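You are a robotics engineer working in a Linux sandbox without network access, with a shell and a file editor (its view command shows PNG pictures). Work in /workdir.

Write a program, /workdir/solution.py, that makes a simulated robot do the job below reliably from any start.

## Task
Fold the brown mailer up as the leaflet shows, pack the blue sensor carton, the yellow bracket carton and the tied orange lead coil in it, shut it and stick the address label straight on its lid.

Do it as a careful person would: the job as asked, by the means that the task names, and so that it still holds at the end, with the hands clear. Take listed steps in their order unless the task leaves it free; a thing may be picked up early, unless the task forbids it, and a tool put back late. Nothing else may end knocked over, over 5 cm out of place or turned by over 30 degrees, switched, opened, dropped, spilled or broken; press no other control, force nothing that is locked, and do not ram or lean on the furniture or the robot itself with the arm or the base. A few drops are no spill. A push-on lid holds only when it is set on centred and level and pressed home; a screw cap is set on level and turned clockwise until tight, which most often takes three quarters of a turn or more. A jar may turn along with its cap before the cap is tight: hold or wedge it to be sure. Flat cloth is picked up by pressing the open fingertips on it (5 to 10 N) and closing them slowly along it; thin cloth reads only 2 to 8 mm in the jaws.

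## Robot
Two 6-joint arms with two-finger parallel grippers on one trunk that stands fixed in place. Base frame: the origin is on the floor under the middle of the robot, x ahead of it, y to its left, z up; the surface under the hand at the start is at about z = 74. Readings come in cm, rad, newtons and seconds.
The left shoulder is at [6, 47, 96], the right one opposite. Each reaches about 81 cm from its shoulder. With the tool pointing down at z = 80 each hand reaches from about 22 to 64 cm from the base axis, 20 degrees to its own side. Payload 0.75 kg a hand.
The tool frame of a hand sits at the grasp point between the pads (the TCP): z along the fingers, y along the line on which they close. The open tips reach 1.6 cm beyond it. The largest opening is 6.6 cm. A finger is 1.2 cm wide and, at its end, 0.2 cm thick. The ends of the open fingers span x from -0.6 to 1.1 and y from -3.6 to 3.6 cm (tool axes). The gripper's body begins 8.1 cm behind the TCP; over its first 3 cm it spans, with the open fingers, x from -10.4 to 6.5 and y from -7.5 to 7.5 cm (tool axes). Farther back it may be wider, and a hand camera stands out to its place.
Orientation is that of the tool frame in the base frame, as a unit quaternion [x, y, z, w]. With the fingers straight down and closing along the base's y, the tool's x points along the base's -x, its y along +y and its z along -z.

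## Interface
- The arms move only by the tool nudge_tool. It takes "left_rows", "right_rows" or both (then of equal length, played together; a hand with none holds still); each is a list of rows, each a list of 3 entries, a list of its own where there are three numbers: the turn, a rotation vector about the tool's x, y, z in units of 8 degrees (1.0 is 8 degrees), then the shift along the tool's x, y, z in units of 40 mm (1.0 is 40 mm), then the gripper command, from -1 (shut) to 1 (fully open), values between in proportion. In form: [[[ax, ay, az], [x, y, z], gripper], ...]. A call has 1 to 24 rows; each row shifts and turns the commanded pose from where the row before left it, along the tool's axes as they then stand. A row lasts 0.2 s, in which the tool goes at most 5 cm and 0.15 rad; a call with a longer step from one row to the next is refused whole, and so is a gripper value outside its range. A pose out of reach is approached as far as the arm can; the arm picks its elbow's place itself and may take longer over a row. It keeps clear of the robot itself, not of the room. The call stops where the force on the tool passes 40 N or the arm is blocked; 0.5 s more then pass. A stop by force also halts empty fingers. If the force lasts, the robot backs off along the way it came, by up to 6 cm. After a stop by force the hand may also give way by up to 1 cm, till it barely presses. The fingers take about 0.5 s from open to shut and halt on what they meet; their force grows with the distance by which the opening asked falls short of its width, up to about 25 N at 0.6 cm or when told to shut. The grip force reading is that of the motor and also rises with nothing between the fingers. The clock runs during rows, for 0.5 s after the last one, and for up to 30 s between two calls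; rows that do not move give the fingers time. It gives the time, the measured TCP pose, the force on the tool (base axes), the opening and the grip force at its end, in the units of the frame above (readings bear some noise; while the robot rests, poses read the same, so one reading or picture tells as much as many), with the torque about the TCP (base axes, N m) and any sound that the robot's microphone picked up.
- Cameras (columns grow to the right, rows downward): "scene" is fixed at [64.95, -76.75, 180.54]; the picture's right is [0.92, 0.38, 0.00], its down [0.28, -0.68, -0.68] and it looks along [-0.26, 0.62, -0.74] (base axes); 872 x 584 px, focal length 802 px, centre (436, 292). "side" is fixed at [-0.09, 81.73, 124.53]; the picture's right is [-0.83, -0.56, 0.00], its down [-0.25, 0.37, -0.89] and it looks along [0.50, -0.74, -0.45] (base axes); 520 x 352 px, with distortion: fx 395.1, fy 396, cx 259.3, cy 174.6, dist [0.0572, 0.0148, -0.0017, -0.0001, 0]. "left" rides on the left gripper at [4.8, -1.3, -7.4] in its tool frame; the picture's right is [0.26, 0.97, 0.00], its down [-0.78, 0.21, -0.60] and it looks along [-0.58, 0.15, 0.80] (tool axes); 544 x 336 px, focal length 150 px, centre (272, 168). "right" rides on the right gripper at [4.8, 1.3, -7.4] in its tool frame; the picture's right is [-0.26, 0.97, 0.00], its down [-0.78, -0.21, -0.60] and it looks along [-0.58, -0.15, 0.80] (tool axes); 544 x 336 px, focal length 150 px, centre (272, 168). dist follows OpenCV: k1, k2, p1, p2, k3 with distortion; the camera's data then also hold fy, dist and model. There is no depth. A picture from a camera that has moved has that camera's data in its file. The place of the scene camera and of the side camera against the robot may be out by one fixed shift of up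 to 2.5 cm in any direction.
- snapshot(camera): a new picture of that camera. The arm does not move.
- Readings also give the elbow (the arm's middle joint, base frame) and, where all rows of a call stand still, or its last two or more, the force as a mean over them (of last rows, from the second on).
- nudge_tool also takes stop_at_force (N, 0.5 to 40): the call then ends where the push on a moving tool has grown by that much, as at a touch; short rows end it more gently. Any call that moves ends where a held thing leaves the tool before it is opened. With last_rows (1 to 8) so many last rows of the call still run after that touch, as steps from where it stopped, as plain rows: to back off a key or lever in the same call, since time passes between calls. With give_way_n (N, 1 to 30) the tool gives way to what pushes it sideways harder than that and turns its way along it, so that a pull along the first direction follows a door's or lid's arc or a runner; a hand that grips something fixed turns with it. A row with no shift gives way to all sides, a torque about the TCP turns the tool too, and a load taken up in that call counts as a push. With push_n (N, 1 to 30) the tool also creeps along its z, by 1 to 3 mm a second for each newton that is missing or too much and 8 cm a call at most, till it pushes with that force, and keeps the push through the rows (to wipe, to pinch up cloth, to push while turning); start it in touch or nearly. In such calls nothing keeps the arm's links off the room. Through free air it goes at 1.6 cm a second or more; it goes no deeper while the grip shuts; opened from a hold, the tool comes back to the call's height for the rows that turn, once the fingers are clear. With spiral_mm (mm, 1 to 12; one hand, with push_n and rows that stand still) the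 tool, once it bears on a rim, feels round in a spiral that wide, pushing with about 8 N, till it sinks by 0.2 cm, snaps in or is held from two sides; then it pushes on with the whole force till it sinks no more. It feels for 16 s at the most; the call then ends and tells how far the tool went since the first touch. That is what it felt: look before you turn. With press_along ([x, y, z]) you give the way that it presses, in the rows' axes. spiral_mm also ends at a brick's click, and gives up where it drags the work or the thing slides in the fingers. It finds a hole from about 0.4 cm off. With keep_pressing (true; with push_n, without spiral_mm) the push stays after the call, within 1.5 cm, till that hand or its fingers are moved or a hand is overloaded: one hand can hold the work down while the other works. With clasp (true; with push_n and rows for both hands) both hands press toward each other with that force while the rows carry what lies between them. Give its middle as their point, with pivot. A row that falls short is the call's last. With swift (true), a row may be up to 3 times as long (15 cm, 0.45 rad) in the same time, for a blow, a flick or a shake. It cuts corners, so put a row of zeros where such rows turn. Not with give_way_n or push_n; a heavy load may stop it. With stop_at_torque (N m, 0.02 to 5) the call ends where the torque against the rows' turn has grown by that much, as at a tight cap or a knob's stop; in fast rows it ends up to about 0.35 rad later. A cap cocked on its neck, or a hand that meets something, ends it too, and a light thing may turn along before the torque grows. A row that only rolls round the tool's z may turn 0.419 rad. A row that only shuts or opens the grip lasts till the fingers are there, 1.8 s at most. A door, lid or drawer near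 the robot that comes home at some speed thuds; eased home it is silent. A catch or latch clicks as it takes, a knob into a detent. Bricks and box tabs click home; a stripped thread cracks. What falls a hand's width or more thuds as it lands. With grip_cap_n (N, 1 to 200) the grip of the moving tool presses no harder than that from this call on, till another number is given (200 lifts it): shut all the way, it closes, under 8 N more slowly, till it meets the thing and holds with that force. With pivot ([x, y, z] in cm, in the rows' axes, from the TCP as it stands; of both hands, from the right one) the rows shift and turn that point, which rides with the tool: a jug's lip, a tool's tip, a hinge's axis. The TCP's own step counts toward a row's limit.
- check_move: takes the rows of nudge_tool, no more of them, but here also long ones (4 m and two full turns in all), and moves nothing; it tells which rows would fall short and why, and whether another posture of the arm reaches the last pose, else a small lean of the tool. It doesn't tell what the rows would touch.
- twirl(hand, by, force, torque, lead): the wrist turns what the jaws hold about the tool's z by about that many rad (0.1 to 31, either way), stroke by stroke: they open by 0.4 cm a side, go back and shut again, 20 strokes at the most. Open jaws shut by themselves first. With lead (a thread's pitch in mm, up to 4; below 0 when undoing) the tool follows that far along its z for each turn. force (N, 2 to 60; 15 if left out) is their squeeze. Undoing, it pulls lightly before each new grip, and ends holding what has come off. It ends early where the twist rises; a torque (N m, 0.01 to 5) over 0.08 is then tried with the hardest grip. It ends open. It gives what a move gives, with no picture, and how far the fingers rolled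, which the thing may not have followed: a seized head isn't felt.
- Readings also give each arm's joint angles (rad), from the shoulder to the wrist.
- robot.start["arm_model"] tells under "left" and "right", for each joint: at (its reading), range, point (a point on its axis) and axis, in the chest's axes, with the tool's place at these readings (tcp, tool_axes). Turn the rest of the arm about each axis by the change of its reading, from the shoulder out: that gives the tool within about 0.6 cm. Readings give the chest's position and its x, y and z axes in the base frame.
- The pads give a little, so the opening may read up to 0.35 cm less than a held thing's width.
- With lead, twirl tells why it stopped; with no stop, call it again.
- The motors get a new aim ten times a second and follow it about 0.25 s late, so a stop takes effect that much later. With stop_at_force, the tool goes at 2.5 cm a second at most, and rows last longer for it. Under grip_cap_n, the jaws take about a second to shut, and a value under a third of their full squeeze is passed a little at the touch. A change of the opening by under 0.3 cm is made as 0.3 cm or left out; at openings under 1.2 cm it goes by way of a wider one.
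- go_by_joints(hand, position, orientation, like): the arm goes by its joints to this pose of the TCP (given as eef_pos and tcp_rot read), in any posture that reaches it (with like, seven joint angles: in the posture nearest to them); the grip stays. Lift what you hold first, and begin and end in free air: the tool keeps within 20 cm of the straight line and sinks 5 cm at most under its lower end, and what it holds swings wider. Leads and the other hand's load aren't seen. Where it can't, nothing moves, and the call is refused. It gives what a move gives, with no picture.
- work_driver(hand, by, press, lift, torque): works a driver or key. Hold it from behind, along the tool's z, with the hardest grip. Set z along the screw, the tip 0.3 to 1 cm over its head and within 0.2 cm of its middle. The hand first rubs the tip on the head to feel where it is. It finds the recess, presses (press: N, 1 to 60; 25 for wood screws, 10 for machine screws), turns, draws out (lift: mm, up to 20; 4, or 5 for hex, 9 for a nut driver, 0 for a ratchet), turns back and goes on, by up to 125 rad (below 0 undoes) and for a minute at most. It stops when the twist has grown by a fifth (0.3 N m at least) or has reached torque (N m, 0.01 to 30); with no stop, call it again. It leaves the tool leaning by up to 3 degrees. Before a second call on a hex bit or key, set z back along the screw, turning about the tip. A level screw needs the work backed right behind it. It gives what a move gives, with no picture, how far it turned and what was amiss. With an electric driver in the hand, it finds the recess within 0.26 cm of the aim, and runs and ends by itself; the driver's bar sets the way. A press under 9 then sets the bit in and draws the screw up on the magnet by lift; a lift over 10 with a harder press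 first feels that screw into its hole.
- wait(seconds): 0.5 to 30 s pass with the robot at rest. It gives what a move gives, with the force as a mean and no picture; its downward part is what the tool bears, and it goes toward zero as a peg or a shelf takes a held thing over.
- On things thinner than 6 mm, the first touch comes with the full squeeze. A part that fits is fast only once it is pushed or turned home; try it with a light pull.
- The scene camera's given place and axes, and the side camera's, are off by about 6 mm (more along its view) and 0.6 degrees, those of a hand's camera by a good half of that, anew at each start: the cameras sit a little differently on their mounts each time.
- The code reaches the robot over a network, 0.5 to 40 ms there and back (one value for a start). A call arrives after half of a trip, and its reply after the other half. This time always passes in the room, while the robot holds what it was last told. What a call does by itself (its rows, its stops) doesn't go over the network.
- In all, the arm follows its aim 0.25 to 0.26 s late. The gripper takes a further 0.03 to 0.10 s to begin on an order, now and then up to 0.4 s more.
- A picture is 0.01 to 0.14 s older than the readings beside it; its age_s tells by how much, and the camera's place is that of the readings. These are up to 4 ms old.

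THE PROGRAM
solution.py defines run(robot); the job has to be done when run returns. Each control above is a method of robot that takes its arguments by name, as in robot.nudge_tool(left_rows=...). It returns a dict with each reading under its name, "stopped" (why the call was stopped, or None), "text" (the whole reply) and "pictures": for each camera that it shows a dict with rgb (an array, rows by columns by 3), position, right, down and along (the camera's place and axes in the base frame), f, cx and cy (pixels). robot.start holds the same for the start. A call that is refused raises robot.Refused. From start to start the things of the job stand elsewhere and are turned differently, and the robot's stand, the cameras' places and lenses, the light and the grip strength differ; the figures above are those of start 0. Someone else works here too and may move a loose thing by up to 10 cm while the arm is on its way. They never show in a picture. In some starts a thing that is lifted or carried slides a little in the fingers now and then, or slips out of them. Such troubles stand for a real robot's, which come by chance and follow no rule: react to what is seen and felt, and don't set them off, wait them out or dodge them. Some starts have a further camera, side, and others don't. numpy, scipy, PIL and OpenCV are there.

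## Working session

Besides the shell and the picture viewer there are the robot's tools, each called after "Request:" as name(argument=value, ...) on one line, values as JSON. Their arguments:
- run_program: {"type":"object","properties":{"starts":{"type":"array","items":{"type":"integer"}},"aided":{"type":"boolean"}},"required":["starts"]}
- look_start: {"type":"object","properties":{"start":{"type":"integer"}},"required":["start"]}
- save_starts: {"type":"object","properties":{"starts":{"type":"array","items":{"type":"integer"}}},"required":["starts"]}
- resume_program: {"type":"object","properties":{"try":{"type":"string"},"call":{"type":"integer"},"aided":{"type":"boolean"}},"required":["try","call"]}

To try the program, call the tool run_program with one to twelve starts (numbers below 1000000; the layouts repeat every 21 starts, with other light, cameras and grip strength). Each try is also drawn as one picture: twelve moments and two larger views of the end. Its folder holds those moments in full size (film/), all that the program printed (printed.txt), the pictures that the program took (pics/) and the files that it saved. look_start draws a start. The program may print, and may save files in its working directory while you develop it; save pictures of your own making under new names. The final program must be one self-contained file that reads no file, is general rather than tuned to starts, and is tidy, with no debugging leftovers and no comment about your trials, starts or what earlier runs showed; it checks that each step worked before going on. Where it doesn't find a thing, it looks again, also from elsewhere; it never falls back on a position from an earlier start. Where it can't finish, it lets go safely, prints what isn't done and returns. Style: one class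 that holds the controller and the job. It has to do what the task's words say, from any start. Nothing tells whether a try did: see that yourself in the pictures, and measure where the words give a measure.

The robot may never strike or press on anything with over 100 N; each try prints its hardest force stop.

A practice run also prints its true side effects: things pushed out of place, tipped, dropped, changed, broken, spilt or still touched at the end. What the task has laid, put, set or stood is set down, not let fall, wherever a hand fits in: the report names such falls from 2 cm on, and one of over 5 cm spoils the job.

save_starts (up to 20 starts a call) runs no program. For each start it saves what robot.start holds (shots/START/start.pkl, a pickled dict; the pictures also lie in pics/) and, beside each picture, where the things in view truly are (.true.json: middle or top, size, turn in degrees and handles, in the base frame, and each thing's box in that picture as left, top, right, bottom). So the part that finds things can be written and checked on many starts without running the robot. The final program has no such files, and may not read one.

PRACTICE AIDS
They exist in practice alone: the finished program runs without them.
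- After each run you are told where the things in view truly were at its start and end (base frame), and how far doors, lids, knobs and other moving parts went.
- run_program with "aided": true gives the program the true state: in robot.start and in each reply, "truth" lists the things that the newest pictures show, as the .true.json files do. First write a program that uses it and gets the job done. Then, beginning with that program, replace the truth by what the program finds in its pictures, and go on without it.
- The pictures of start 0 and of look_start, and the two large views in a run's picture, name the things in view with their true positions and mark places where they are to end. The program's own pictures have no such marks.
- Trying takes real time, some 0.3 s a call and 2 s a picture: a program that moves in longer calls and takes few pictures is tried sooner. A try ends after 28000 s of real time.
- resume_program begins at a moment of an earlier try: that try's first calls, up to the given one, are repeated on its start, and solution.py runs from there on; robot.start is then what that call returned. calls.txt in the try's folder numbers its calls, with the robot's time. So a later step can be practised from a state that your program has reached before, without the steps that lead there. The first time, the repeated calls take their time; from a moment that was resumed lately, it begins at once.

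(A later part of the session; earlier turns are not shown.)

Request:
run_program(starts=[3,29,30,31,32,33,34,35,37,38], aided=true)

```text
start 3: the program ran to its end; ended at 857 s after 486 calls; force stops 0; side effects: none; picture: runs/080_start3/film.png
truly, at the start (base frame, cm): brown mailer middle [41.2, -1.1, 74.1], turned 37.0 degrees; blue sensor carton middle [43.8, 39.7, 74.9], turned -19.0 degrees; brown mailer inside top [40.9, -0.8, 74.3], turned 37.0 degrees; yellow bracket carton middle [26.4, 31.4, 74.9], turned -159.0 degrees; tied orange lead coil middle [45.8, 26.0, 74.8], turned -19.0 degrees; address label middle [34.9, -35.6, 81.5], turned -73.0 degrees; brown mailer right lid wing middle [39.3, 18.8, 74.1], turned to 0.0 degrees (shut 90.0, open 0.0); brown mailer left back ear middle [26.9, -1.2, 74.1], turned to 0.0 degrees (shut 90.0, open 0.0); brown mailer left outer wall middle [31.3, -8.4, 74.1], turned to -0.0 degrees (shut 90.0, open 0.0); brown mailer left wall top middle [28.7, -10.3, 74.1], turned to 0.0 degrees (shut 90.0, open 0.0); brown mailer left inner wall middle [26.2, -12.2, 74.1], turned to 0.0 degrees (shut 90.0, open 0.0); brown mailer tuck flap middle [26.3, 19.0, 74.1], turned to -0.0 degrees (shut 90.0, open 0.0); brown mailer right back ear middle [45.4, 12.5, 74.1], turned to 0.0 degrees (shut 90.0, open 0.0); brown mailer lid middle [31.1, 12.5, 74.1], turned to -0.0 degrees (shut 90.0, open 0.0); brown mailer left lid wing middle [22.7, 6.5, 74.1], turned to 0.0 degrees (shut 90.0, open 0.0); brown mailer back wall middle [36.0, 5.8, 74.1], turned to -0.0 degrees (shut 90.0, open 0.0)
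truly, at the end (base frame, cm): brown mailer middle [41.3, 4.2, 74.1], turned -88.0 degrees; blue sensor carton middle [41.7, 10.0, 75.2], turned -177.0 degrees; brown mailer inside top [41.7, 4.2, 74.3], turned -88.0 degrees; yellow bracket carton middle [43.0, 5.0, 75.2], turned -3.0 degrees; tied orange lead coil middle [40.2, -1.4, 75.1], turned 83.0 degrees; address label middle [41.8, 2.3, 79.9], turned -89.0 degrees; label feeder middle [39.0, -34.3, 77.7], turned -73.0 degrees; brown mailer left wall top middle [40.9, 13.2, 80.0], turned to 80.6 degrees (shut 90.0, open 0.0); brown mailer left front ear middle [37.7, 13.1, 76.9], turned to 89.5 degrees (shut 90.0, open 0.0); brown mailer right wall top middle [41.6, -4.8, 80.0], turned to 89.2 degrees (shut 90.0, open 0.0); brown mailer left outer wall middle [40.8, 13.6, 77.1], turned to 89.6 degrees (shut 90.0, open 0.0); brown mailer left lid wing middle [41.0, 12.5, 77.6], turned to 88.9 degrees (shut 90.0, open 0.0); brown mailer left inner wall middle [40.9, 12.9, 77.2], turned to 98.6 degrees (shut 90.0, open 0.0); brown mailer right front ear middle [38.5, -4.9, 76.9], turned to 89.5 degrees (shut 90.0, open 0.0); brown mailer left back ear middle [44.0, 13.4, 76.9], turned to 89.5 degrees (shut 90.0, open 0.0); brown mailer right outer wall middle [41.7, -5.1, 77.1], turned to 89.5 degrees (shut 90.0, open 0.0)
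truly, parts that move: brown mailer right lid wing turns from 90 (shut) to 0 (open) degrees: 0 at the start, 0 to 98 on the way, 88.9 at the end; brown mailer left back ear turns from 90 (shut) to 0 (open) degrees: 0 at the start, -73.1 to 148.6 on the way, 89.5 at the end; brown mailer left outer wall turns from 90 (shut) to 0 (open) degrees: -0 at the start, -0.3 to 90.4 on the way, 89.6 at the end; brown mailer left wall top turns from 90 (shut) to 0 (open) degrees: 0 at the start, -0.5 to 98.7 on the way, 80.6 at the end; brown mailer left inner wall turns from 90 (shut) to 0 (open) degrees: 0 at the start, 0 to 111.3 on the way, 98.6 at the end; brown mailer tuck flap turns from 90 (shut) to 0 (open) degrees: -0 at the start, -0 to 116.6 on the way, 88 at the end; brown mailer right back ear turns from 90 (shut) to 0 (open) degrees: 0 at the start, -75.1 to 146.6 on the way, 89.5 at the end; brown mailer lid turns from 90 (shut) to 0 (open) degrees: -0 at the start, -0.1 to 91.5 on the way, 91.5 at the end

start 29: the program ran to its end; ended at 853 s after 484 calls; force stops 0; side effects: none; picture: runs/080_start29/film.png
truly, at the start (base frame, cm): brown mailer middle [43.7, 4.2, 74.1], turned 131.0 degrees; blue sensor carton middle [34.3, 42.3, 74.9], turned -66.0 degrees; brown mailer inside top [43.4, 3.9, 74.3], turned 131.0 degrees; yellow bracket carton middle [37.7, 27.5, 74.9], turned 40.0 degrees; tied orange lead coil middle [60.7, 24.9, 74.8], turned -113.0 degrees; address label middle [46.5, -34.1, 81.5], turned -91.0 degrees; brown mailer lid middle [30.9, -6.9, 74.1], turned to -0.0 degrees (shut 90.0, open 0.0); brown mailer back wall middle [37.2, -1.4, 74.1], turned to -0.0 degrees (shut 90.0, open 0.0); brown mailer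 left lid wing middle [37.5, -14.7, 74.1], turned to 0.0 degrees (shut 90.0, open 0.0); brown mailer right front ear middle [42.6, 18.4, 74.1], turned to -0.0 degrees (shut 90.0, open 0.0); brown mailer left back ear middle [44.8, -10.0, 74.1], turned to 0.0 degrees (shut 90.0, open 0.0); brown mailer tuck flap middle [24.8, -12.1, 74.1], turned to -0.0 degrees (shut 90.0, open 0.0); brown mailer right lid wing middle [24.0, 0.9, 74.1], turned to 0.0 degrees (shut 90.0, open 0.0); brown mailer right back ear middle [29.8, 7.4, 74.1], turned to 0.0 degrees (shut 90.0, open 0.0); brown mailer right inner wall middle [31.5, 18.3, 74.1], turned to 0.0 degrees (shut 90.0, open 0.0); brown mailer right wall top middle [33.6, 15.9, 74.1], turned to 0.0 degrees (shut 90.0, open 0.0)
truly, at the end (base frame, cm): brown mailer middle [39.8, 4.5, 74.1], turned -89.0 degrees; blue sensor carton middle [40.3, 10.3, 75.2], turned 179.0 degrees; brown mailer inside top [40.2, 4.5, 74.3], turned -89.0 degrees; yellow bracket carton middle [41.5, 5.4, 75.2], turned 177.0 degrees; tied orange lead coil middle [38.3, -0.8, 75.1], turned -38.0 degrees; address label middle [40.1, 2.7, 79.9], turned -91.0 degrees; brown mailer left wall top middle [39.7, 13.5, 80.0], turned to 81.8 degrees (shut 90.0, open 0.0); brown mailer left front ear middle [36.5, 13.4, 76.9], turned to 89.5 degrees (shut 90.0, open 0.0); brown mailer right wall top middle [40.0, -4.5, 79.9], turned to 93.8 degrees (shut 90.0, open 0.0); brown mailer left outer wall middle [39.7, 13.8, 77.1], turned to 89.6 degrees (shut 90.0, open 0.0); brown mailer left lid wing middle [39.8, 12.7, 77.6], turned to 88.9 degrees (shut 90.0, open 0.0); brown mailer left inner wall middle [39.7, 13.1, 77.2], turned to 97.4 degrees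 (shut 90.0, open 0.0); brown mailer left back ear middle [42.8, 13.5, 76.9], turned to 89.5 degrees (shut 90.0, open 0.0); brown mailer right front ear middle [36.8, -4.6, 76.9], turned to 89.5 degrees (shut 90.0, open 0.0); brown mailer right outer wall middle [40.0, -4.9, 77.1], turned to 89.5 degrees (shut 90.0, open 0.0); brown mailer right lid wing middle [40.0, -3.8, 77.6], turned to 88.9 degrees (shut 90.0, open 0.0)
truly, parts that move: brown mailer lid turns from 90 (shut) to 0 (open) degrees: -0 at the start, -0.7 to 91.5 on the way, 91.5 at the end; brown mailer back wall turns from 90 (shut) to 0 (open) degrees: -0 at the start, -0 to 161.1 on the way, 90.9 at the end; brown mailer left lid wing turns from 90 (shut) to 0 (open) degrees: 0 at the start, 0 to 93.8 on the way, 88.9 at the end; brown mailer right front ear turns from 90 (shut) to 0 (open) degrees: -0 at the start, -30.1 to 154.7 on the way, 89.5 at the end; brown mailer left back ear turns from 90 (shut) to 0 (open) degrees: 0 at the start, -73.3 to 146.6 on the way, 89.5 at the end; brown mailer tuck flap turns from 90 (shut) to 0 (open) degrees: -0 at the start, -0.1 to 112.9 on the way, 88 at the end; brown mailer right lid wing turns from 90 (shut) to 0 (open) degrees: 0 at the start, 0 to 100.5 on the way, 88.9 at the end; brown mailer right back ear turns from 90 (shut) to 0 (open) degrees: 0 at the start, -74.6 to 146.4 on the way, 89.5 at the end

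start 30: the program ran to its end; ended at 848 s after 462 calls; force stops 0; side effects: none; picture: runs/080_start30/film.png
truly, at the start (base frame, cm): brown mailer middle [32.3, -4.0, 74.1], turned -114.0 degrees; blue sensor carton middle [31.6, 21.5, 74.9], turned -28.0 degrees; brown mailer inside top [32.6, -4.2, 74.3], turned -114.0 degrees; yellow bracket carton middle [51.6, 22.8, 74.9], turned 116.0 degrees; tied orange lead coil middle [28.8, 35.4, 74.8], turned -8.0 degrees; address label middle [42.0, -32.5, 81.5], turned -91.0 degrees; brown mailer front wall middle [24.5, -0.6, 74.1], turned to 0.0 degrees (shut 90.0, open 0.0); brown mailer right front ear middle [19.9, -11.1, 74.1], turned to -0.0 degrees (shut 90.0, open 0.0); brown mailer right outer wall middle [27.3, -15.2, 74.1], turned to -0.0 degrees (shut 90.0, open 0.0); brown mailer back wall middle [40.1, -7.5, 74.1], turned to -0.0 degrees (shut 90.0, open 0.0); brown mailer right wall top middle [26.0, -18.2, 74.1], turned to 0.0 degrees (shut 90.0, open 0.0); brown mailer right back ear middle [35.4, -17.9, 74.1], turned to 0.0 degrees (shut 90.0, open 0.0); brown mailer left front ear middle [29.2, 9.9, 74.1], turned to -0.0 degrees (shut 90.0, open 0.0); brown mailer left outer wall middle [37.2, 7.2, 74.1], turned to -0.0 degrees (shut 90.0, open 0.0); brown mailer right inner wall middle [24.8, -21.1, 74.1], turned to 0.0 degrees (shut 90.0, open 0.0); brown mailer left wall top middle [38.5, 10.2, 74.1], turned to 0.0 degrees (shut 90.0, open 0.0)
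truly, at the end (base frame, cm): brown mailer middle [39.0, 2.0, 74.1], turned -91.0 degrees; blue sensor carton middle [39.6, 7.5, 75.2], turned 180.0 degrees; brown mailer inside top [39.4, 2.0, 74.3], turned -91.0 degrees; yellow bracket carton middle [40.7, 2.8, 75.2], turned 178.0 degrees; tied orange lead coil middle [36.8, -3.2, 75.1], turned 81.0 degrees; address label middle [39.0, 0.0, 79.9], turned -92.0 degrees; brown mailer right wall top middle [38.8, -7.0, 80.0], turned to 89.4 degrees (shut 90.0, open 0.0); brown mailer left wall top middle [39.3, 11.0, 80.0], turned to 81.1 degrees (shut 90.0, open 0.0); brown mailer right front ear middle [35.6, -7.0, 76.9], turned to 89.5 degrees (shut 90.0, open 0.0); label feeder middle [46.3, -32.6, 77.7], turned -91.0 degrees; brown mailer right outer wall middle [38.8, -7.4, 77.1], turned to 89.5 degrees (shut 90.0, open 0.0); brown mailer left front ear middle [36.1, 11.1, 76.9], turned to 89.5 degrees (shut 90.0, open 0.0); brown mailer right lid wing middle [38.9, -6.3, 77.6], turned to 88.9 degrees (shut 90.0, open 0.0); brown mailer right inner wall middle [38.8, -6.7, 77.1], turned to 89.9 degrees (shut 90.0, open 0.0); brown mailer left outer wall middle [39.3, 11.3, 77.1], turned to 89.6 degrees (shut 90.0, open 0.0); brown mailer left inner wall middle [39.3, 10.6, 77.2], turned to 98.1 degrees (shut 90.0, open 0.0)
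truly, parts that move: brown mailer front wall turns from 90 (shut) to 0 (open) degrees: 0 at the start, 0 to 89.5 on the way, 89.3 at the end; brown mailer right front ear turns from 90 (shut) to 0 (open) degrees: -0 at the start, -23.7 to 154 on the way, 89.5 at the end; brown mailer right outer wall turns from 90 (shut) to 0 (open) degrees: -0 at the start, -3.3 to 90.4 on the way, 89.5 at the end; brown mailer back wall turns from 90 (shut) to 0 (open) degrees: -0 at the start, -0 to 158.9 on the way, 91.1 at the end; brown mailer right wall top turns from 90 (shut) to 0 (open) degrees: 0 at the start, -0.3 to 98.9 on the way, 89.4 at the end; brown mailer right back ear turns from 90 (shut) to 0 (open) degrees: 0 at the start, -67.3 to 146.2 on the way, 89.5 at the end; brown mailer left front ear turns from 90 (shut) to 0 (open) degrees: -0 at the start, -35.3 to 159.1 on the way, 89.5 at the end; brown mailer left outer wall turns from 90 (shut) to 0 (open) degrees: -0 at the start, -0.3 to 90.4 on the way, 89.6 at the end

start 31: the program ran to its end; ended at 864 s after 481 calls; force stops 1, the hardest at 40 N; side effects: none; picture: runs/080_start31/film.png
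truly, at the start (base frame, cm): brown mailer middle [40.4, 5.2, 74.1], turned 86.0 degrees; blue sensor carton middle [60.1, 41.3, 74.9], turned -38.0 degrees; brown mailer inside top [40.0, 5.2, 74.3], turned 86.0 degrees; yellow bracket carton middle [45.6, 39.3, 74.9], turned -128.0 degrees; tied orange lead coil middle [53.1, 30.8, 74.8], turned 115.0 degrees; address label middle [50.1, -38.3, 81.5], turned -68.0 degrees; brown mailer left back ear middle [31.1, -5.6, 74.1], turned to 0.0 degrees (shut 90.0, open 0.0); brown mailer left outer wall middle [39.5, -7.0, 74.1], turned to -0.0 degrees (shut 90.0, open 0.0); brown mailer left wall top middle [39.2, -10.2, 74.1], turned to 0.0 degrees (shut 90.0, open 0.0); brown mailer left inner wall middle [39.0, -13.4, 74.1], turned to 0.0 degrees (shut 90.0, open 0.0); brown mailer back wall middle [31.9, 5.9, 74.1], turned to -0.0 degrees (shut 90.0, open 0.0); brown mailer left lid wing middle [22.6, -3.8, 74.1], turned to 0.0 degrees (shut 90.0, open 0.0); brown mailer left front ear middle [47.9, -6.9, 74.1], turned to -0.0 degrees (shut 90.0, open 0.0); brown mailer right inner wall middle [41.8, 23.8, 74.1], turned to 0.0 degrees (shut 90.0, open 0.0); brown mailer lid middle [23.5, 6.5, 74.1], turned to -0.0 degrees (shut 90.0, open 0.0); brown mailer front wall middle [48.9, 4.6, 74.1], turned to 0.0 degrees (shut 90.0, open 0.0)
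truly, at the end (base frame, cm): brown mailer middle [40.1, 3.9, 74.1], turned -91.0 degrees; blue sensor carton middle [40.8, 9.1, 75.2], turned -2.0 degrees; brown mailer inside top [40.5, 3.9, 74.3], turned -91.0 degrees; yellow bracket carton middle [41.9, 4.6, 75.2], turned 173.0 degrees; tied orange lead coil middle [38.5, -1.4, 75.1], turned -180.0 degrees; address label middle [40.3, 2.0, 79.9], turned -93.0 degrees; brown mailer left wall top middle [40.2, 12.9, 80.0], turned to 81.1 degrees (shut 90.0, open 0.0); brown mailer right wall top middle [39.9, -5.2, 79.9], turned to 94.2 degrees (shut 90.0, open 0.0); brown mailer left front ear middle [37.0, 12.9, 76.9], turned to 89.5 degrees (shut 90.0, open 0.0); brown mailer left outer wall middle [40.2, 13.2, 77.1], turned to 89.6 degrees (shut 90.0, open 0.0); brown mailer left lid wing middle [40.3, 12.1, 77.6], turned to 88.9 degrees (shut 90.0, open 0.0); brown mailer left inner wall middle [40.2, 12.5, 77.2], turned to 98.1 degrees (shut 90.0, open 0.0); brown mailer right front ear middle [36.8, -5.1, 76.9], turned to 89.5 degrees (shut 90.0, open 0.0); brown mailer right outer wall middle [39.9, -5.5, 77.1], turned to 89.5 degrees (shut 90.0, open 0.0); brown mailer right lid wing middle [40.0, -4.4, 77.6], turned to 88.9 degrees (shut 90.0, open 0.0); brown mailer right inner wall middle [39.9, -4.8, 77.1], turned to 85.1 degrees (shut 90.0, open 0.0)
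truly, parts that move: brown mailer left back ear turns from 90 (shut) to 0 (open) degrees: 0 at the start, -71.8 to 144.3 on the way, 89.5 at the end; brown mailer left outer wall turns from 90 (shut) to 0 (open) degrees: -0 at the start, -0.1 to 90.4 on the way, 89.6 at the end; brown mailer left wall top turns from 90 (shut) to 0 (open) degrees: 0 at the start, -0.4 to 99.2 on the way, 81.1 at the end; brown mailer left inner wall turns from 90 (shut) to 0 (open) degrees: 0 at the start, 0 to 110 on the way, 98.1 at the end; brown mailer back wall turns from 90 (shut) to 0 (open) degrees: -0 at the start, -0.1 to 160.6 on the way, 90.9 at the end; brown mailer left lid wing turns from 90 (shut) to 0 (open) degrees: 0 at the start, 0 to 94.2 on the way, 88.9 at the end; brown mailer left front ear turns from 90 (shut) to 0 (open) degrees: -0 at the start, -41.1 to 152.1 on the way, 89.5 at the end; brown mailer right inner wall turns from 90 (shut) to 0 (open) degrees: 0 at the start, 0 to 105.8 on the way, 85.1 at the end

start 32: the program ran to its end; ended at 868 s after 486 calls; force stops 0; side effects: none; picture: runs/080_start32/film.png
truly, at the start (base frame, cm): brown mailer middle [39.1, 7.8, 74.1], turned 148.0 degrees; blue sensor carton middle [56.7, 39.7, 74.9], turned -117.0 degrees; brown mailer inside top [38.9, 7.4, 74.3], turned 148.0 degrees; yellow bracket carton middle [44.1, 42.9, 74.9], turned -64.0 degrees; tied orange lead coil middle [38.3, 30.0, 74.8], turned -44.0 degrees; address label middle [42.8, -32.4, 81.5], turned -125.0 degrees; brown mailer lid middle [30.2, -6.7, 74.1], turned to -0.0 degrees (shut 90.0, open 0.0); brown mailer back wall middle [34.6, 0.5, 74.1], turned to -0.0 degrees (shut 90.0, open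 0.0); brown mailer right lid wing middle [21.4, -1.3, 74.1], turned to 0.0 degrees (shut 90.0, open 0.0); brown mailer right front ear middle [33.7, 21.0, 74.1], turned to -0.0 degrees (shut 90.0, open 0.0); brown mailer tuck flap middle [26.0, -13.5, 74.1], turned to -0.0 degrees (shut 90.0, open 0.0); brown mailer right back ear middle [24.9, 6.6, 74.1], turned to 0.0 degrees (shut 90.0, open 0.0); brown mailer left lid wing middle [38.9, -12.1, 74.1], turned to 0.0 degrees (shut 90.0, open 0.0); brown mailer front wall middle [43.6, 15.0, 74.1], turned to 0.0 degrees (shut 90.0, open 0.0); brown mailer left back ear middle [44.5, -5.4, 74.1], turned to 0.0 degrees (shut 90.0, open 0.0); brown mailer right outer wall middle [28.7, 14.2, 74.1], turned to -0.0 degrees (shut 90.0, open 0.0)
truly, at the end (base frame, cm): brown mailer middle [39.5, 4.7, 74.1], turned -94.0 degrees; blue sensor carton middle [40.4, 9.2, 75.2], turned 176.0 degrees; brown mailer inside top [39.9, 4.6, 74.3], turned -94.0 degrees; yellow bracket carton middle [41.3, 4.6, 75.2], turned -11.0 degrees; tied orange lead coil middle [38.1, 1.0, 76.1], turned -8.0 degrees; address label middle [39.7, 2.5, 79.9], turned -95.0 degrees; brown mailer left wall top middle [40.1, 13.7, 80.0], turned to 80.6 degrees (shut 90.0, open 0.0); brown mailer left front ear middle [36.9, 13.9, 76.9], turned to 89.5 degrees (shut 90.0, open 0.0); brown mailer left outer wall middle [40.1, 14.0, 77.1], turned to 89.6 degrees (shut 90.0, open 0.0); brown mailer left lid wing middle [40.1, 12.9, 77.6], turned to 88.9 degrees (shut 90.0, open 0.0); brown mailer left inner wall middle [40.0, 13.3, 77.2], turned to 98.6 degrees (shut 90.0, open 0.0); brown mailer right wall top middle [39.0, -4.3, 79.9], turned to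 93.7 degrees (shut 90.0, open 0.0); brown mailer left back ear middle [43.2, 13.5, 76.9], turned to 89.5 degrees (shut 90.0, open 0.0); label feeder middle [46.4, -34.9, 77.7], turned -125.0 degrees; brown mailer right outer wall middle [38.9, -4.7, 77.1], turned to 89.5 degrees (shut 90.0, open 0.0); brown mailer right front ear middle [35.8, -4.1, 76.9], turned to 89.5 degrees (shut 90.0, open 0.0)
truly, parts that move: brown mailer lid turns from 90 (shut) to 0 (open) degrees: -0 at the start, -0.3 to 91.5 on the way, 91.5 at the end; brown mailer back wall turns from 90 (shut) to 0 (open) degrees: -0 at the start, -0 to 161 on the way, 90.9 at the end; brown mailer right lid wing turns from 90 (shut) to 0 (open) degrees: 0 at the start, 0 to 96 on the way, 88.9 at the end; brown mailer right front ear turns from 90 (shut) to 0 (open) degrees: -0 at the start, -37.6 to 151.4 on the way, 89.5 at the end; brown mailer tuck flap turns from 90 (shut) to 0 (open) degrees: -0 at the start, -1.1 to 113.5 on the way, 88 at the end; brown mailer right back ear turns from 90 (shut) to 0 (open) degrees: 0 at the start, -74.2 to 149.1 on the way, 89.5 at the end; brown mailer left lid wing turns from 90 (shut) to 0 (open) degrees: 0 at the start, 0 to 93.6 on the way, 88.9 at the end; brown mailer front wall turns from 90 (shut) to 0 (open) degrees: 0 at the start, 0 to 150.6 on the way, 89.4 at the end

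start 33: the program ran to its end; ended at 644 s after 367 calls; force stops 0; side effects: pk coil is still touched; picture: runs/080_start33/film.png
truly, at the start (base frame, cm): brown mailer middle [39.0, -11.4, 74.1], turned -95.0 degrees; blue sensor carton middle [34.3, 25.0, 74.9], turned -61.0 degrees; brown mailer inside top [39.4, -11.4, 74.3], turned -95.0 degrees; yellow bracket carton middle [45.3, 24.0, 74.9], turned -11.0 degrees; tied orange lead coil middle [59.4, 20.6, 74.8], turned -65.0 degrees; address label middle [50.2, -33.3, 81.5], turned -85.0 degrees; brown mailer right front ear middle [29.6, -22.1, 74.1], turned to -0.0 degrees (shut 90.0, open 0.0); brown mailer front wall middle [30.5, -10.7, 74.1], turned to 0.0 degrees (shut 90.0, open 0.0); brown mailer left inner wall middle [40.5, 7.2, 74.1], turned to 0.0 degrees (shut 90.0, open 0.0); brown mailer right outer wall middle [37.9, -23.6, 74.1], turned to -0.0 degrees (shut 90.0, open 0.0); brown mailer left wall top middle [40.3, 4.0, 74.1], turned to 0.0 degrees (shut 90.0, open 0.0); brown mailer left front ear middle [31.5, 0.7, 74.1], turned to -0.0 degrees (shut 90.0, open 0.0); brown mailer right wall top middle [37.7, -26.8, 74.1], turned to 0.0 degrees (shut 90.0, open 0.0); brown mailer left outer wall middle [40.0, 0.8, 74.1], turned to -0.0 degrees (shut 90.0, open 0.0); brown mailer right inner wall middle [37.4, -30.0, 74.1], turned to 0.0 degrees (shut 90.0, open 0.0); brown mailer right back ear middle [46.4, -23.6, 74.1], turned to 0.0 degrees (shut 90.0, open 0.0)
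truly, at the end (base frame, cm): brown mailer middle [39.6, 3.1, 74.1], turned -89.0 degrees; blue sensor carton middle [40.5, 8.7, 75.2], turned 2.0 degrees; brown mailer inside top [40.0, 3.1, 74.3], turned -89.0 degrees; yellow bracket carton middle [41.6, 3.8, 75.2], turned -179.0 degrees; tied orange lead coil middle [37.8, 40.5, 84.1], turned 12.0 degrees; address label middle [50.2, -33.3, 81.5], turned -85.0 degrees; brown mailer right lid wing middle [45.6, -7.1, 85.5], turned to 0.1 degrees (shut 90.0, open 0.0); brown mailer right wall top middle [39.8, -5.9, 80.0], turned to 81.5 degrees (shut 90.0, open 0.0); brown mailer right front ear middle [36.6, -6.0, 77.0], turned to 89.5 degrees (shut 90.0, open 0.0); brown mailer right outer wall middle [39.8, -6.2, 77.1], turned to 89.6 degrees (shut 90.0, open 0.0); brown mailer right inner wall middle [39.8, -5.5, 77.2], turned to 97.7 degrees (shut 90.0, open 0.0); brown mailer right back ear middle [43.0, -5.8, 76.9], turned to 89.5 degrees (shut 90.0, open 0.0); brown mailer tuck flap middle [45.6, 3.2, 93.5], turned to 0.0 degrees (shut 90.0, open 0.0); brown mailer lid middle [45.4, 3.2, 85.4], turned to -0.1 degrees (shut 90.0, open 0.0); label feeder middle [54.5, -32.9, 77.7], turned -85.0 degrees; brown mailer left lid wing middle [45.2, 13.6, 85.5], turned to 0.0 degrees (shut 90.0, open 0.0)
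truly, parts that move: brown mailer right front ear turns from 90 (shut) to 0 (open) degrees: -0 at the start, -32.1 to 150.2 on the way, 89.5 at the end; brown mailer front wall turns from 90 (shut) to 0 (open) degrees: 0 at the start, 0 to 149.3 on the way, 89.1 at the end; brown mailer left inner wall turns from 90 (shut) to 0 (open) degrees: 0 at the start, 0 to 111 on the way, 98.2 at the end; brown mailer right outer wall turns from 90 (shut) to 0 (open) degrees: -0 at the start, -7.8 to 90.4 on the way, 89.6 at the end; brown mailer left wall top turns from 90 (shut) to 0 (open) degrees: 0 at the start, -0.5 to 98.9 on the way, 81 at the end; brown mailer left front ear turns from 90 (shut) to 0 (open) degrees: -0 at the start, -41.7 to 159.5 on the way, 89.5 at the end; brown mailer right wall top turns from 90 (shut) to 0 (open) degrees: 0 at the start, -0.2 to 99.7 on the way, 81.5 at the end; brown mailer left outer wall turns from 90 (shut) to 0 (open) degrees: -0 at the start, -0 to 90.4 on the way, 89.6 at the end

start 34: the program ran to its end; ended at 817 s after 445 calls; force stops 0; side effects: none; picture: runs/080_start34/film.png
truly, at the start (base frame, cm): brown mailer middle [26.3, -4.8, 74.1], turned -75.0 degrees; blue sensor carton middle [44.5, 23.3, 74.9], turned -173.0 degrees; brown mailer inside top [26.7, -4.7, 74.3], turned -75.0 degrees; yellow bracket carton middle [34.9, 33.4, 74.9], turned 19.0 degrees; tied orange lead coil middle [61.4, 31.2, 74.8], turned 3.0 degrees; address label middle [40.5, -38.4, 81.5], turned -60.0 degrees; brown mailer back wall middle [34.6, -2.6, 74.1], turned to -0.0 degrees (shut 90.0, open 0.0); brown mailer front wall middle [18.1, -7.0, 74.1], turned to 0.0 degrees (shut 90.0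, open 0.0); brown mailer right outer wall middle [29.4, -16.6, 74.1], turned to -0.0 degrees (shut 90.0, open 0.0); brown mailer left lid wing middle [40.1, 9.6, 74.1], turned to 0.0 degrees (shut 90.0, open 0.0); brown mailer left outer wall middle [23.2, 7.1, 74.1], turned to -0.0 degrees (shut 90.0, open 0.0); brown mailer right back ear middle [37.4, -13.7, 74.1], turned to 0.0 degrees (shut 90.0, open 0.0); brown mailer left back ear middle [31.5, 8.5, 74.1], turned to 0.0 degrees (shut 90.0, open 0.0); brown mailer right front ear middle [21.1, -18.0, 74.1], turned to -0.0 degrees (shut 90.0, open 0.0); brown mailer right wall top middle [30.3, -19.8, 74.1], turned to 0.0 degrees (shut 90.0, open 0.0); brown mailer lid middle [42.7, -0.4, 74.1], turned to -0.0 degrees (shut 90.0, open 0.0)
truly, at the end (base frame, cm): brown mailer middle [41.1, 3.1, 74.1], turned -94.0 degrees; blue sensor carton middle [42.0, 8.5, 75.2], turned -3.0 degrees; brown mailer inside top [41.5, 3.1, 74.3], turned -94.0 degrees; yellow bracket carton middle [42.6, 3.8, 75.2], turned 174.0 degrees; tied orange lead coil middle [39.1, -2.1, 75.1], turned 51.0 degrees; address label middle [41.2, 1.3, 79.9], turned -96.0 degrees; brown mailer right wall top middle [40.5, -5.9, 79.9], turned to 93.4 degrees (shut 90.0, open 0.0); brown mailer left wall top middle [41.6, 12.1, 80.0], turned to 80.8 degrees (shut 90.0, open 0.0); brown mailer left front ear middle [38.5, 12.3, 76.9], turned to 89.5 degrees (shut 90.0, open 0.0); brown mailer right front ear middle [37.3, -5.7, 76.9], turned to 89.5 degrees (shut 90.0, open 0.0); label feeder middle [44.2, -36.2, 77.7], turned -60.0 degrees; brown mailer right outer wall middle [40.5, -6.2, 77.1], turned to 89.5 degrees (shut 90.0, open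 0.0); brown mailer left outer wall middle [41.7, 12.5, 77.1], turned to 89.6 degrees (shut 90.0, open 0.0); brown mailer right lid wing middle [40.6, -5.1, 77.6], turned to 88.9 degrees (shut 90.0, open 0.0); brown mailer right inner wall middle [40.5, -5.5, 77.1], turned to 85.9 degrees (shut 90.0, open 0.0); brown mailer left lid wing middle [41.6, 11.3, 77.6], turned to 88.9 degrees (shut 90.0, open 0.0)
truly, parts that move: brown mailer back wall turns from 90 (shut) to 0 (open) degrees: -0 at the start, -0 to 160.8 on the way, 90.9 at the end; brown mailer front wall turns from 90 (shut) to 0 (open) degrees: 0 at the start, 0 to 147.8 on the way, 89.4 at the end; brown mailer right outer wall turns from 90 (shut) to 0 (open) degrees: -0 at the start, -4.1 to 90.4 on the way, 89.5 at the end; brown mailer left lid wing turns from 90 (shut) to 0 (open) degrees: 0 at the start, -0.5 to 94.7 on the way, 88.9 at the end; brown mailer left outer wall turns from 90 (shut) to 0 (open) degrees: -0 at the start, -0 to 90.3 on the way, 89.6 at the end; brown mailer right back ear turns from 90 (shut) to 0 (open) degrees: 0 at the start, -73.4 to 148.2 on the way, 89.5 at the end; brown mailer left back ear turns from 90 (shut) to 0 (open) degrees: 0 at the start, -72.1 to 142 on the way, 89.5 at the end; brown mailer right front ear turns from 90 (shut) to 0 (open) degrees: -0 at the start, -27.6 to 150.5 on the way, 89.5 at the end

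start 35: the program ran to its end; ended at 788 s after 427 calls; force stops 0; side effects: none; picture: runs/080_start35/film.png
truly, at the start (base frame, cm): brown mailer middle [36.5, 6.1, 74.1], turned -99.0 degrees; blue sensor carton middle [53.2, 41.8, 74.9], turned -97.0 degrees; brown mailer inside top [36.9, 6.0, 74.3], turned -99.0 degrees; yellow bracket carton middle [58.0, 26.7, 74.9], turned -71.0 degrees; tied orange lead coil middle [40.7, 35.4, 74.8], turned -57.0 degrees; address label middle [42.0, -38.3, 81.5], turned -86.0 degrees; brown mailer left inner wall middle [39.4, 24.5, 74.1], turned to 0.0 degrees (shut 90.0, open 0.0); brown mailer left wall top middle [38.9, 21.4, 74.1], turned to 0.0 degrees (shut 90.0, open 0.0); brown mailer right front ear middle [26.5, -4.0, 74.1], turned to -0.0 degrees (shut 90.0, open 0.0); brown mailer right outer wall middle [34.7, -6.0, 74.1], turned to -0.0 degrees (shut 90.0, open 0.0); brown mailer left outer wall middle [38.4, 18.2, 74.1], turned to -0.0 degrees (shut 90.0, open 0.0); brown mailer left front ear middle [30.0, 18.7, 74.1], turned to -0.0 degrees (shut 90.0, open 0.0); brown mailer right wall top middle [34.2, -9.2, 74.1], turned to 0.0 degrees (shut 90.0, open 0.0); brown mailer front wall middle [28.1, 7.4, 74.1], turned to 0.0 degrees (shut 90.0, open 0.0); brown mailer right inner wall middle [33.7, -12.4, 74.1], turned to 0.0 degrees (shut 90.0, open 0.0); brown mailer right back ear middle [43.1, -6.6, 74.1], turned to 0.0 degrees (shut 90.0, open 0.0)
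truly, at the end (base frame, cm): brown mailer middle [40.1, 4.0, 74.1], turned -91.0 degrees; blue sensor carton middle [40.8, 9.6, 75.2], turned 178.0 degrees; brown mailer inside top [40.5, 4.0, 74.3], turned -91.0 degrees; yellow bracket carton middle [41.8, 4.8, 75.2], turned -5.0 degrees; tied orange lead coil middle [38.6, -1.0, 75.1], turned 11.0 degrees; address label middle [40.7, 2.0, 79.9], turned -92.0 degrees; brown mailer left wall top middle [40.3, 13.0, 80.0], turned to 80.9 degrees (shut 90.0, open 0.0); brown mailer left front ear middle [37.1, 13.1, 76.9], turned to 89.5 degrees (shut 90.0, open 0.0); brown mailer left outer wall middle [40.3, 13.4, 77.1], turned to 89.6 degrees (shut 90.0, open 0.0); brown mailer right wall top middle [40.0, -5.0, 80.0], turned to 88.8 degrees (shut 90.0, open 0.0); brown mailer left lid wing middle [40.3, 12.3, 77.6], turned to 88.9 degrees (shut 90.0, open 0.0); brown mailer left inner wall middle [40.3, 12.7, 77.2], turned to 98.3 degrees (shut 90.0, open 0.0); brown mailer left back ear middle [43.4, 13.0, 76.9], turned to 89.5 degrees (shut 90.0, open 0.0); brown mailer right front ear middle [36.8, -4.9, 76.9], turned to 89.5 degrees (shut 90.0, open 0.0); brown mailer right outer wall middle [40.0, -5.3, 77.1], turned to 89.5 degrees (shut 90.0, open 0.0); brown mailer right lid wing middle [40.1, -4.2, 77.6], turned to 88.9 degrees (shut 90.0, open 0.0)
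truly, parts that move: brown mailer left inner wall turns from 90 (shut) to 0 (open) degrees: 0 at the start, 0 to 111.1 on the way, 98.3 at the end; brown mailer left wall top turns from 90 (shut) to 0 (open) degrees: 0 at the start, -0.5 to 99.1 on the way, 80.9 at the end; brown mailer right front ear turns from 90 (shut) to 0 (open) degrees: -0 at the start, -34 to 149.9 on the way, 89.5 at the end; brown mailer right outer wall turns from 90 (shut) to 0 (open) degrees: -0 at the start, -7.6 to 90.4 on the way, 89.5 at the end; brown mailer left outer wall turns from 90 (shut) to 0 (open) degrees: -0 at the start, -0.1 to 90.4 on the way, 89.6 at the end; brown mailer left front ear turns from 90 (shut) to 0 (open) degrees: -0 at the start, -42.8 to 150.7 on the way, 89.5 at the end; brown mailer right wall top turns from 90 (shut) to 0 (open) degrees: 0 at the start, -0.4 to 99.1 on the way, 88.8 at the end; brown mailer front wall turns from 90 (shut) to 0 (open) degrees: 0 at the start, 0 to 149.8 on the way, 89.4 at the end

start 37: the program ran to its end; ended at 39 s after 30 calls; force stops 0; side effects: pk coil is still touched; picture: runs/080_start37/film.png
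truly, at the start (base frame, cm): brown mailer middle [38.9, -1.1, 74.1], turned -164.0 degrees; blue sensor carton middle [40.3, 22.1, 74.9], turned 158.0 degrees; brown mailer inside top [39.0, -1.5, 74.3], turned -164.0 degrees; yellow bracket carton middle [55.7, 27.4, 74.9], turned 52.0 degrees; tied orange lead coil middle [71.6, 29.4, 74.8], turned -39.0 degrees; address label middle [38.4, -39.5, 81.5], turned -104.0 degrees; brown mailer right outer wall middle [27.1, -4.4, 74.1], turned to -0.0 degrees (shut 90.0, open 0.0); brown mailer right wall top middle [24.0, -5.3, 74.1], turned to -0.0 degrees (shut 90.0, open 0.0); brown mailer right back ear middle [30.1, -12.3, 74.1], turned to 0.0 degrees (shut 90.0, open 0.0); brown mailer right inner wall middle [20.9, -6.2, 74.1], turned to -0.0 degrees (shut 90.0, open 0.0); brown mailer left front ear middle [47.6, 10.2, 74.1], turned to -0.0 degrees (shut 90.0, open 0.0); brown mailer right front ear middle [25.5, 3.9, 74.1], turned to -0.0 degrees (shut 90.0, open 0.0); brown mailer back wall middle [41.2, -9.3, 74.1], turned to -0.0 degrees (shut 90.0, open 0.0); brown mailer right lid wing middle [33.6, -20.3, 74.1], turned to 0.0 degrees (shut 90.0, open 0.0); brown mailer front wall middle [36.5, 7.1, 74.1], turned to 0.0 degrees (shut 90.0, open 0.0); brown mailer lid middle [43.5, -17.4, 74.1], turned to -0.0 degrees (shut 90.0, open 0.0)
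truly, at the end (base frame, cm): brown mailer middle [38.9, -1.1, 74.1], turned -164.0 degrees; blue sensor carton middle [40.3, 22.1, 74.9], turned 158.0 degrees; brown mailer inside top [39.0, -1.5, 74.3], turned -164.0 degrees; yellow bracket carton middle [55.7, 27.4, 74.9], turned 52.0 degrees; tied orange lead coil middle [71.3, 29.7, 75.1], turned -43.0 degrees; address label middle [38.4, -39.5, 81.5], turned -104.0 degrees; green parts bin middle [80.5, 44.0, 77.7], turned -93.0 degrees; brown mailer right lid wing middle [33.6, -20.3, 74.1], turned to 0.0 degrees (shut 90.0, open 0.0); brown mailer right back ear middle [30.1, -12.3, 74.1], turned to 0.0 degrees (shut 90.0, open 0.0); brown mailer lid middle [43.5, -17.4, 74.1], turned to -0.0 degrees (shut 90.0, open 0.0); brown mailer tuck flap middle [45.7, -25.1, 74.1], turned to -0.0 degrees (shut 90.0, open 0.0); brown mailer back wall middle [41.2, -9.3, 74.1], turned to -0.0 degrees (shut 90.0, open 0.0); label feeder middle [42.6, -40.6, 77.7], turned -104.0 degrees; brown mailer right outer wall middle [27.1, -4.4, 74.1], turned to -0.0 degrees (shut 90.0, open 0.0); brown mailer right wall top middle [24.0, -5.3, 74.1], turned to -0.0 degrees (shut 90.0, open 0.0); brown mailer left lid wing middle [53.5, -14.6, 74.1], turned to 0.0 degrees (shut 90.0, open 0.0)
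truly, parts that move: brown mailer right outer wall turns from 90 (shut) to 0 (open) degrees: -0 at the start, -0 to -0 on the way, -0 at the end; brown mailer right wall top turns from 90 (shut) to 0 (open) degrees: -0 at the start, -0 to -0 on the way, -0 at the end; brown mailer right back ear turns from 90 (shut) to 0 (open) degrees: 0 at the start, 0 to 0 on the way, 0 at the end; brown mailer right inner wall turns from 90 (shut) to 0 (open) degrees: -0 at the start, -0 to -0 on the way, -0 at the end; brown mailer left front ear turns from 90 (shut) to 0 (open) degrees: -0 at the start, -0 to -0 on the way, -0 at the end; brown mailer right front ear turns from 90 (shut) to 0 (open) degrees: -0 at the start, -0 to -0 on the way, -0 at the end; brown mailer back wall turns from 90 (shut) to 0 (open) degrees: -0 at the start, -0 to -0 on the way, -0 at the end; brown mailer right lid wing turns from 90 (shut) to 0 (open) degrees: 0 at the start, 0 to 0 on the way, 0 at the end

start 38: the program ran to its end; ended at 790 s after 435 calls; force stops 0; side effects: none; picture: runs/080_start38/film.png
truly, at the start (base frame, cm): brown mailer middle [34.4, 3.7, 74.1], turned -70.0 degrees; blue sensor carton middle [29.4, 38.1, 74.9], turned 10.0 degrees; brown mailer inside top [34.8, 3.9, 74.3], turned -70.0 degrees; yellow bracket carton middle [45.1, 34.3, 74.9], turned 33.0 degrees; tied orange lead coil middle [55.9, 27.4, 74.8], turned -127.0 degrees; address label middle [49.5, -32.8, 81.5], turned -90.0 degrees; brown mailer left back ear middle [38.3, 17.4, 74.1], turned to 0.0 degrees (shut 90.0, open 0.0); brown mailer left lid wing middle [46.8, 19.3, 74.1], turned to 0.0 degrees (shut 90.0, open 0.0); brown mailer front wall middle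 [26.4, 0.8, 74.1], turned to 0.0 degrees (shut 90.0, open 0.0); brown mailer left inner wall middle [27.9, 21.2, 74.1], turned to 0.0 degrees (shut 90.0, open 0.0); brown mailer right front ear middle [30.5, -10.0, 74.1], turned to -0.0 degrees (shut 90.0, open 0.0); brown mailer left wall top middle [29.0, 18.2, 74.1], turned to 0.0 degrees (shut 90.0, open 0.0); brown mailer right outer wall middle [38.7, -7.8, 74.1], turned to -0.0 degrees (shut 90.0, open 0.0); brown mailer left outer wall middle [30.1, 15.2, 74.1], turned to -0.0 degrees (shut 90.0, open 0.0); brown mailer right wall top middle [39.8, -10.8, 74.1], turned to 0.0 degrees (shut 90.0, open 0.0); brown mailer left front ear middle [22.5, 11.6, 74.1], turned to -0.0 degrees (shut 90.0, open 0.0)
truly, at the end (base frame, cm): brown mailer middle [40.3, 5.0, 74.1], turned -89.0 degrees; blue sensor carton middle [40.9, 10.6, 75.2], turned 177.0 degrees; brown mailer inside top [40.7, 5.0, 74.3], turned -89.0 degrees; yellow bracket carton middle [42.0, 5.6, 75.2], turned -2.0 degrees; tied orange lead coil middle [39.3, -0.2, 75.1], turned -112.0 degrees; address label middle [40.9, 2.8, 79.9], turned -92.0 degrees; brown mailer left wall top middle [40.1, 14.0, 80.0], turned to 81.3 degrees (shut 90.0, open 0.0); brown mailer left front ear middle [37.0, 14.0, 76.9], turned to 89.5 degrees (shut 90.0, open 0.0); brown mailer left outer wall middle [40.1, 14.4, 77.1], turned to 89.6 degrees (shut 90.0, open 0.0); brown mailer left lid wing middle [40.2, 13.2, 77.6], turned to 88.9 degrees (shut 90.0, open 0.0); brown mailer left inner wall middle [40.1, 13.6, 77.2], turned to 97.9 degrees (shut 90.0, open 0.0); brown mailer right wall top middle [40.4, -4.0, 79.9], turned to 92.9 degrees (shut 90.0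, open 0.0); brown mailer left back ear middle [43.3, 14.1, 76.9], turned to 89.5 degrees (shut 90.0, open 0.0); brown mailer right front ear middle [37.2, -4.1, 76.9], turned to 89.5 degrees (shut 90.0, open 0.0); brown mailer right outer wall middle [40.4, -4.4, 77.1], turned to 89.5 degrees (shut 90.0, open 0.0); brown mailer right lid wing middle [40.4, -3.2, 77.6], turned to 88.9 degrees (shut 90.0, open 0.0)
truly, parts that move: brown mailer left back ear turns from 90 (shut) to 0 (open) degrees: 0 at the start, -72.8 to 145.6 on the way, 89.5 at the end; brown mailer left lid wing turns from 90 (shut) to 0 (open) degrees: 0 at the start, -0.5 to 93.1 on the way, 88.9 at the end; brown mailer front wall turns from 90 (shut) to 0 (open) degrees: 0 at the start, 0 to 149.8 on the way, 89.3 at the end; brown mailer left inner wall turns from 90 (shut) to 0 (open) degrees: 0 at the start, 0 to 110.3 on the way, 97.9 at the end; brown mailer right front ear turns from 90 (shut) to 0 (open) degrees: -0 at the start, -34.4 to 152.7 on the way, 89.5 at the end; brown mailer left wall top turns from 90 (shut) to 0 (open) degrees: 0 at the start, -0.4 to 98.9 on the way, 81.3 at the end; brown mailer right outer wall turns from 90 (shut) to 0 (open) degrees: -0 at the start, -7.3 to 90.3 on the way, 89.5 at the end; brown mailer left outer wall turns from 90 (shut) to 0 (open) degrees: -0 at the start, -0.2 to 90.4 on the way, 89.6 at the end
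```

```bash
cd /workdir; ./S 080
```

```text
== 080_start29 ## 12 stick the label on | DONE end t=853 calls 484  BAD=0 stops=0
== 080_start3 ## 12 stick the label on | DONE end t=857 calls 486  BAD=2 stops=1
== 080_start30 ## 12 stick the label on | DONE end t=848 calls 462  BAD=1 stops=0
== 080_start31 ## 12 stick the label on | DONE end t=864 calls 481  BAD=1 stops=1
== 080_start32 ## 12 stick the label on | DONE end t=868 calls 486  BAD=0 stops=2
== 080_start33 ## 9 pack the goods | end t=644 calls 367  BAD=0 stops=0
EXC 1729:experiment 1546:pack_goods 1376:pack 1358:stow raise RuntimeError(f'the {name} could not be lowered into the mailer') RuntimeError: the orange lead coil could not be lowered into the mailer
== 080_start34 ## 12 stick the label on | DONE end t=817 calls 445  BAD=1 stops=0
== 080_start35 ## 12 stick the label on | DONE end t=788 calls 427  BAD=0 stops=0
== 080_start37 ## 1 move the goods aside | end t=39 calls 30  BAD=0 stops=0
EXC 1729:experiment 1448:clear_bench 1336:park 1231:ferry 340:move 267:trace raise RuntimeError(f'the {NAME[hand]} hand cannot reach where it has to') RuntimeError: the left hand cannot reach where it has to
== 080_start38 ## 12 stick the label on | DONE end t=790 calls 435  BAD=0 stops=0
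```

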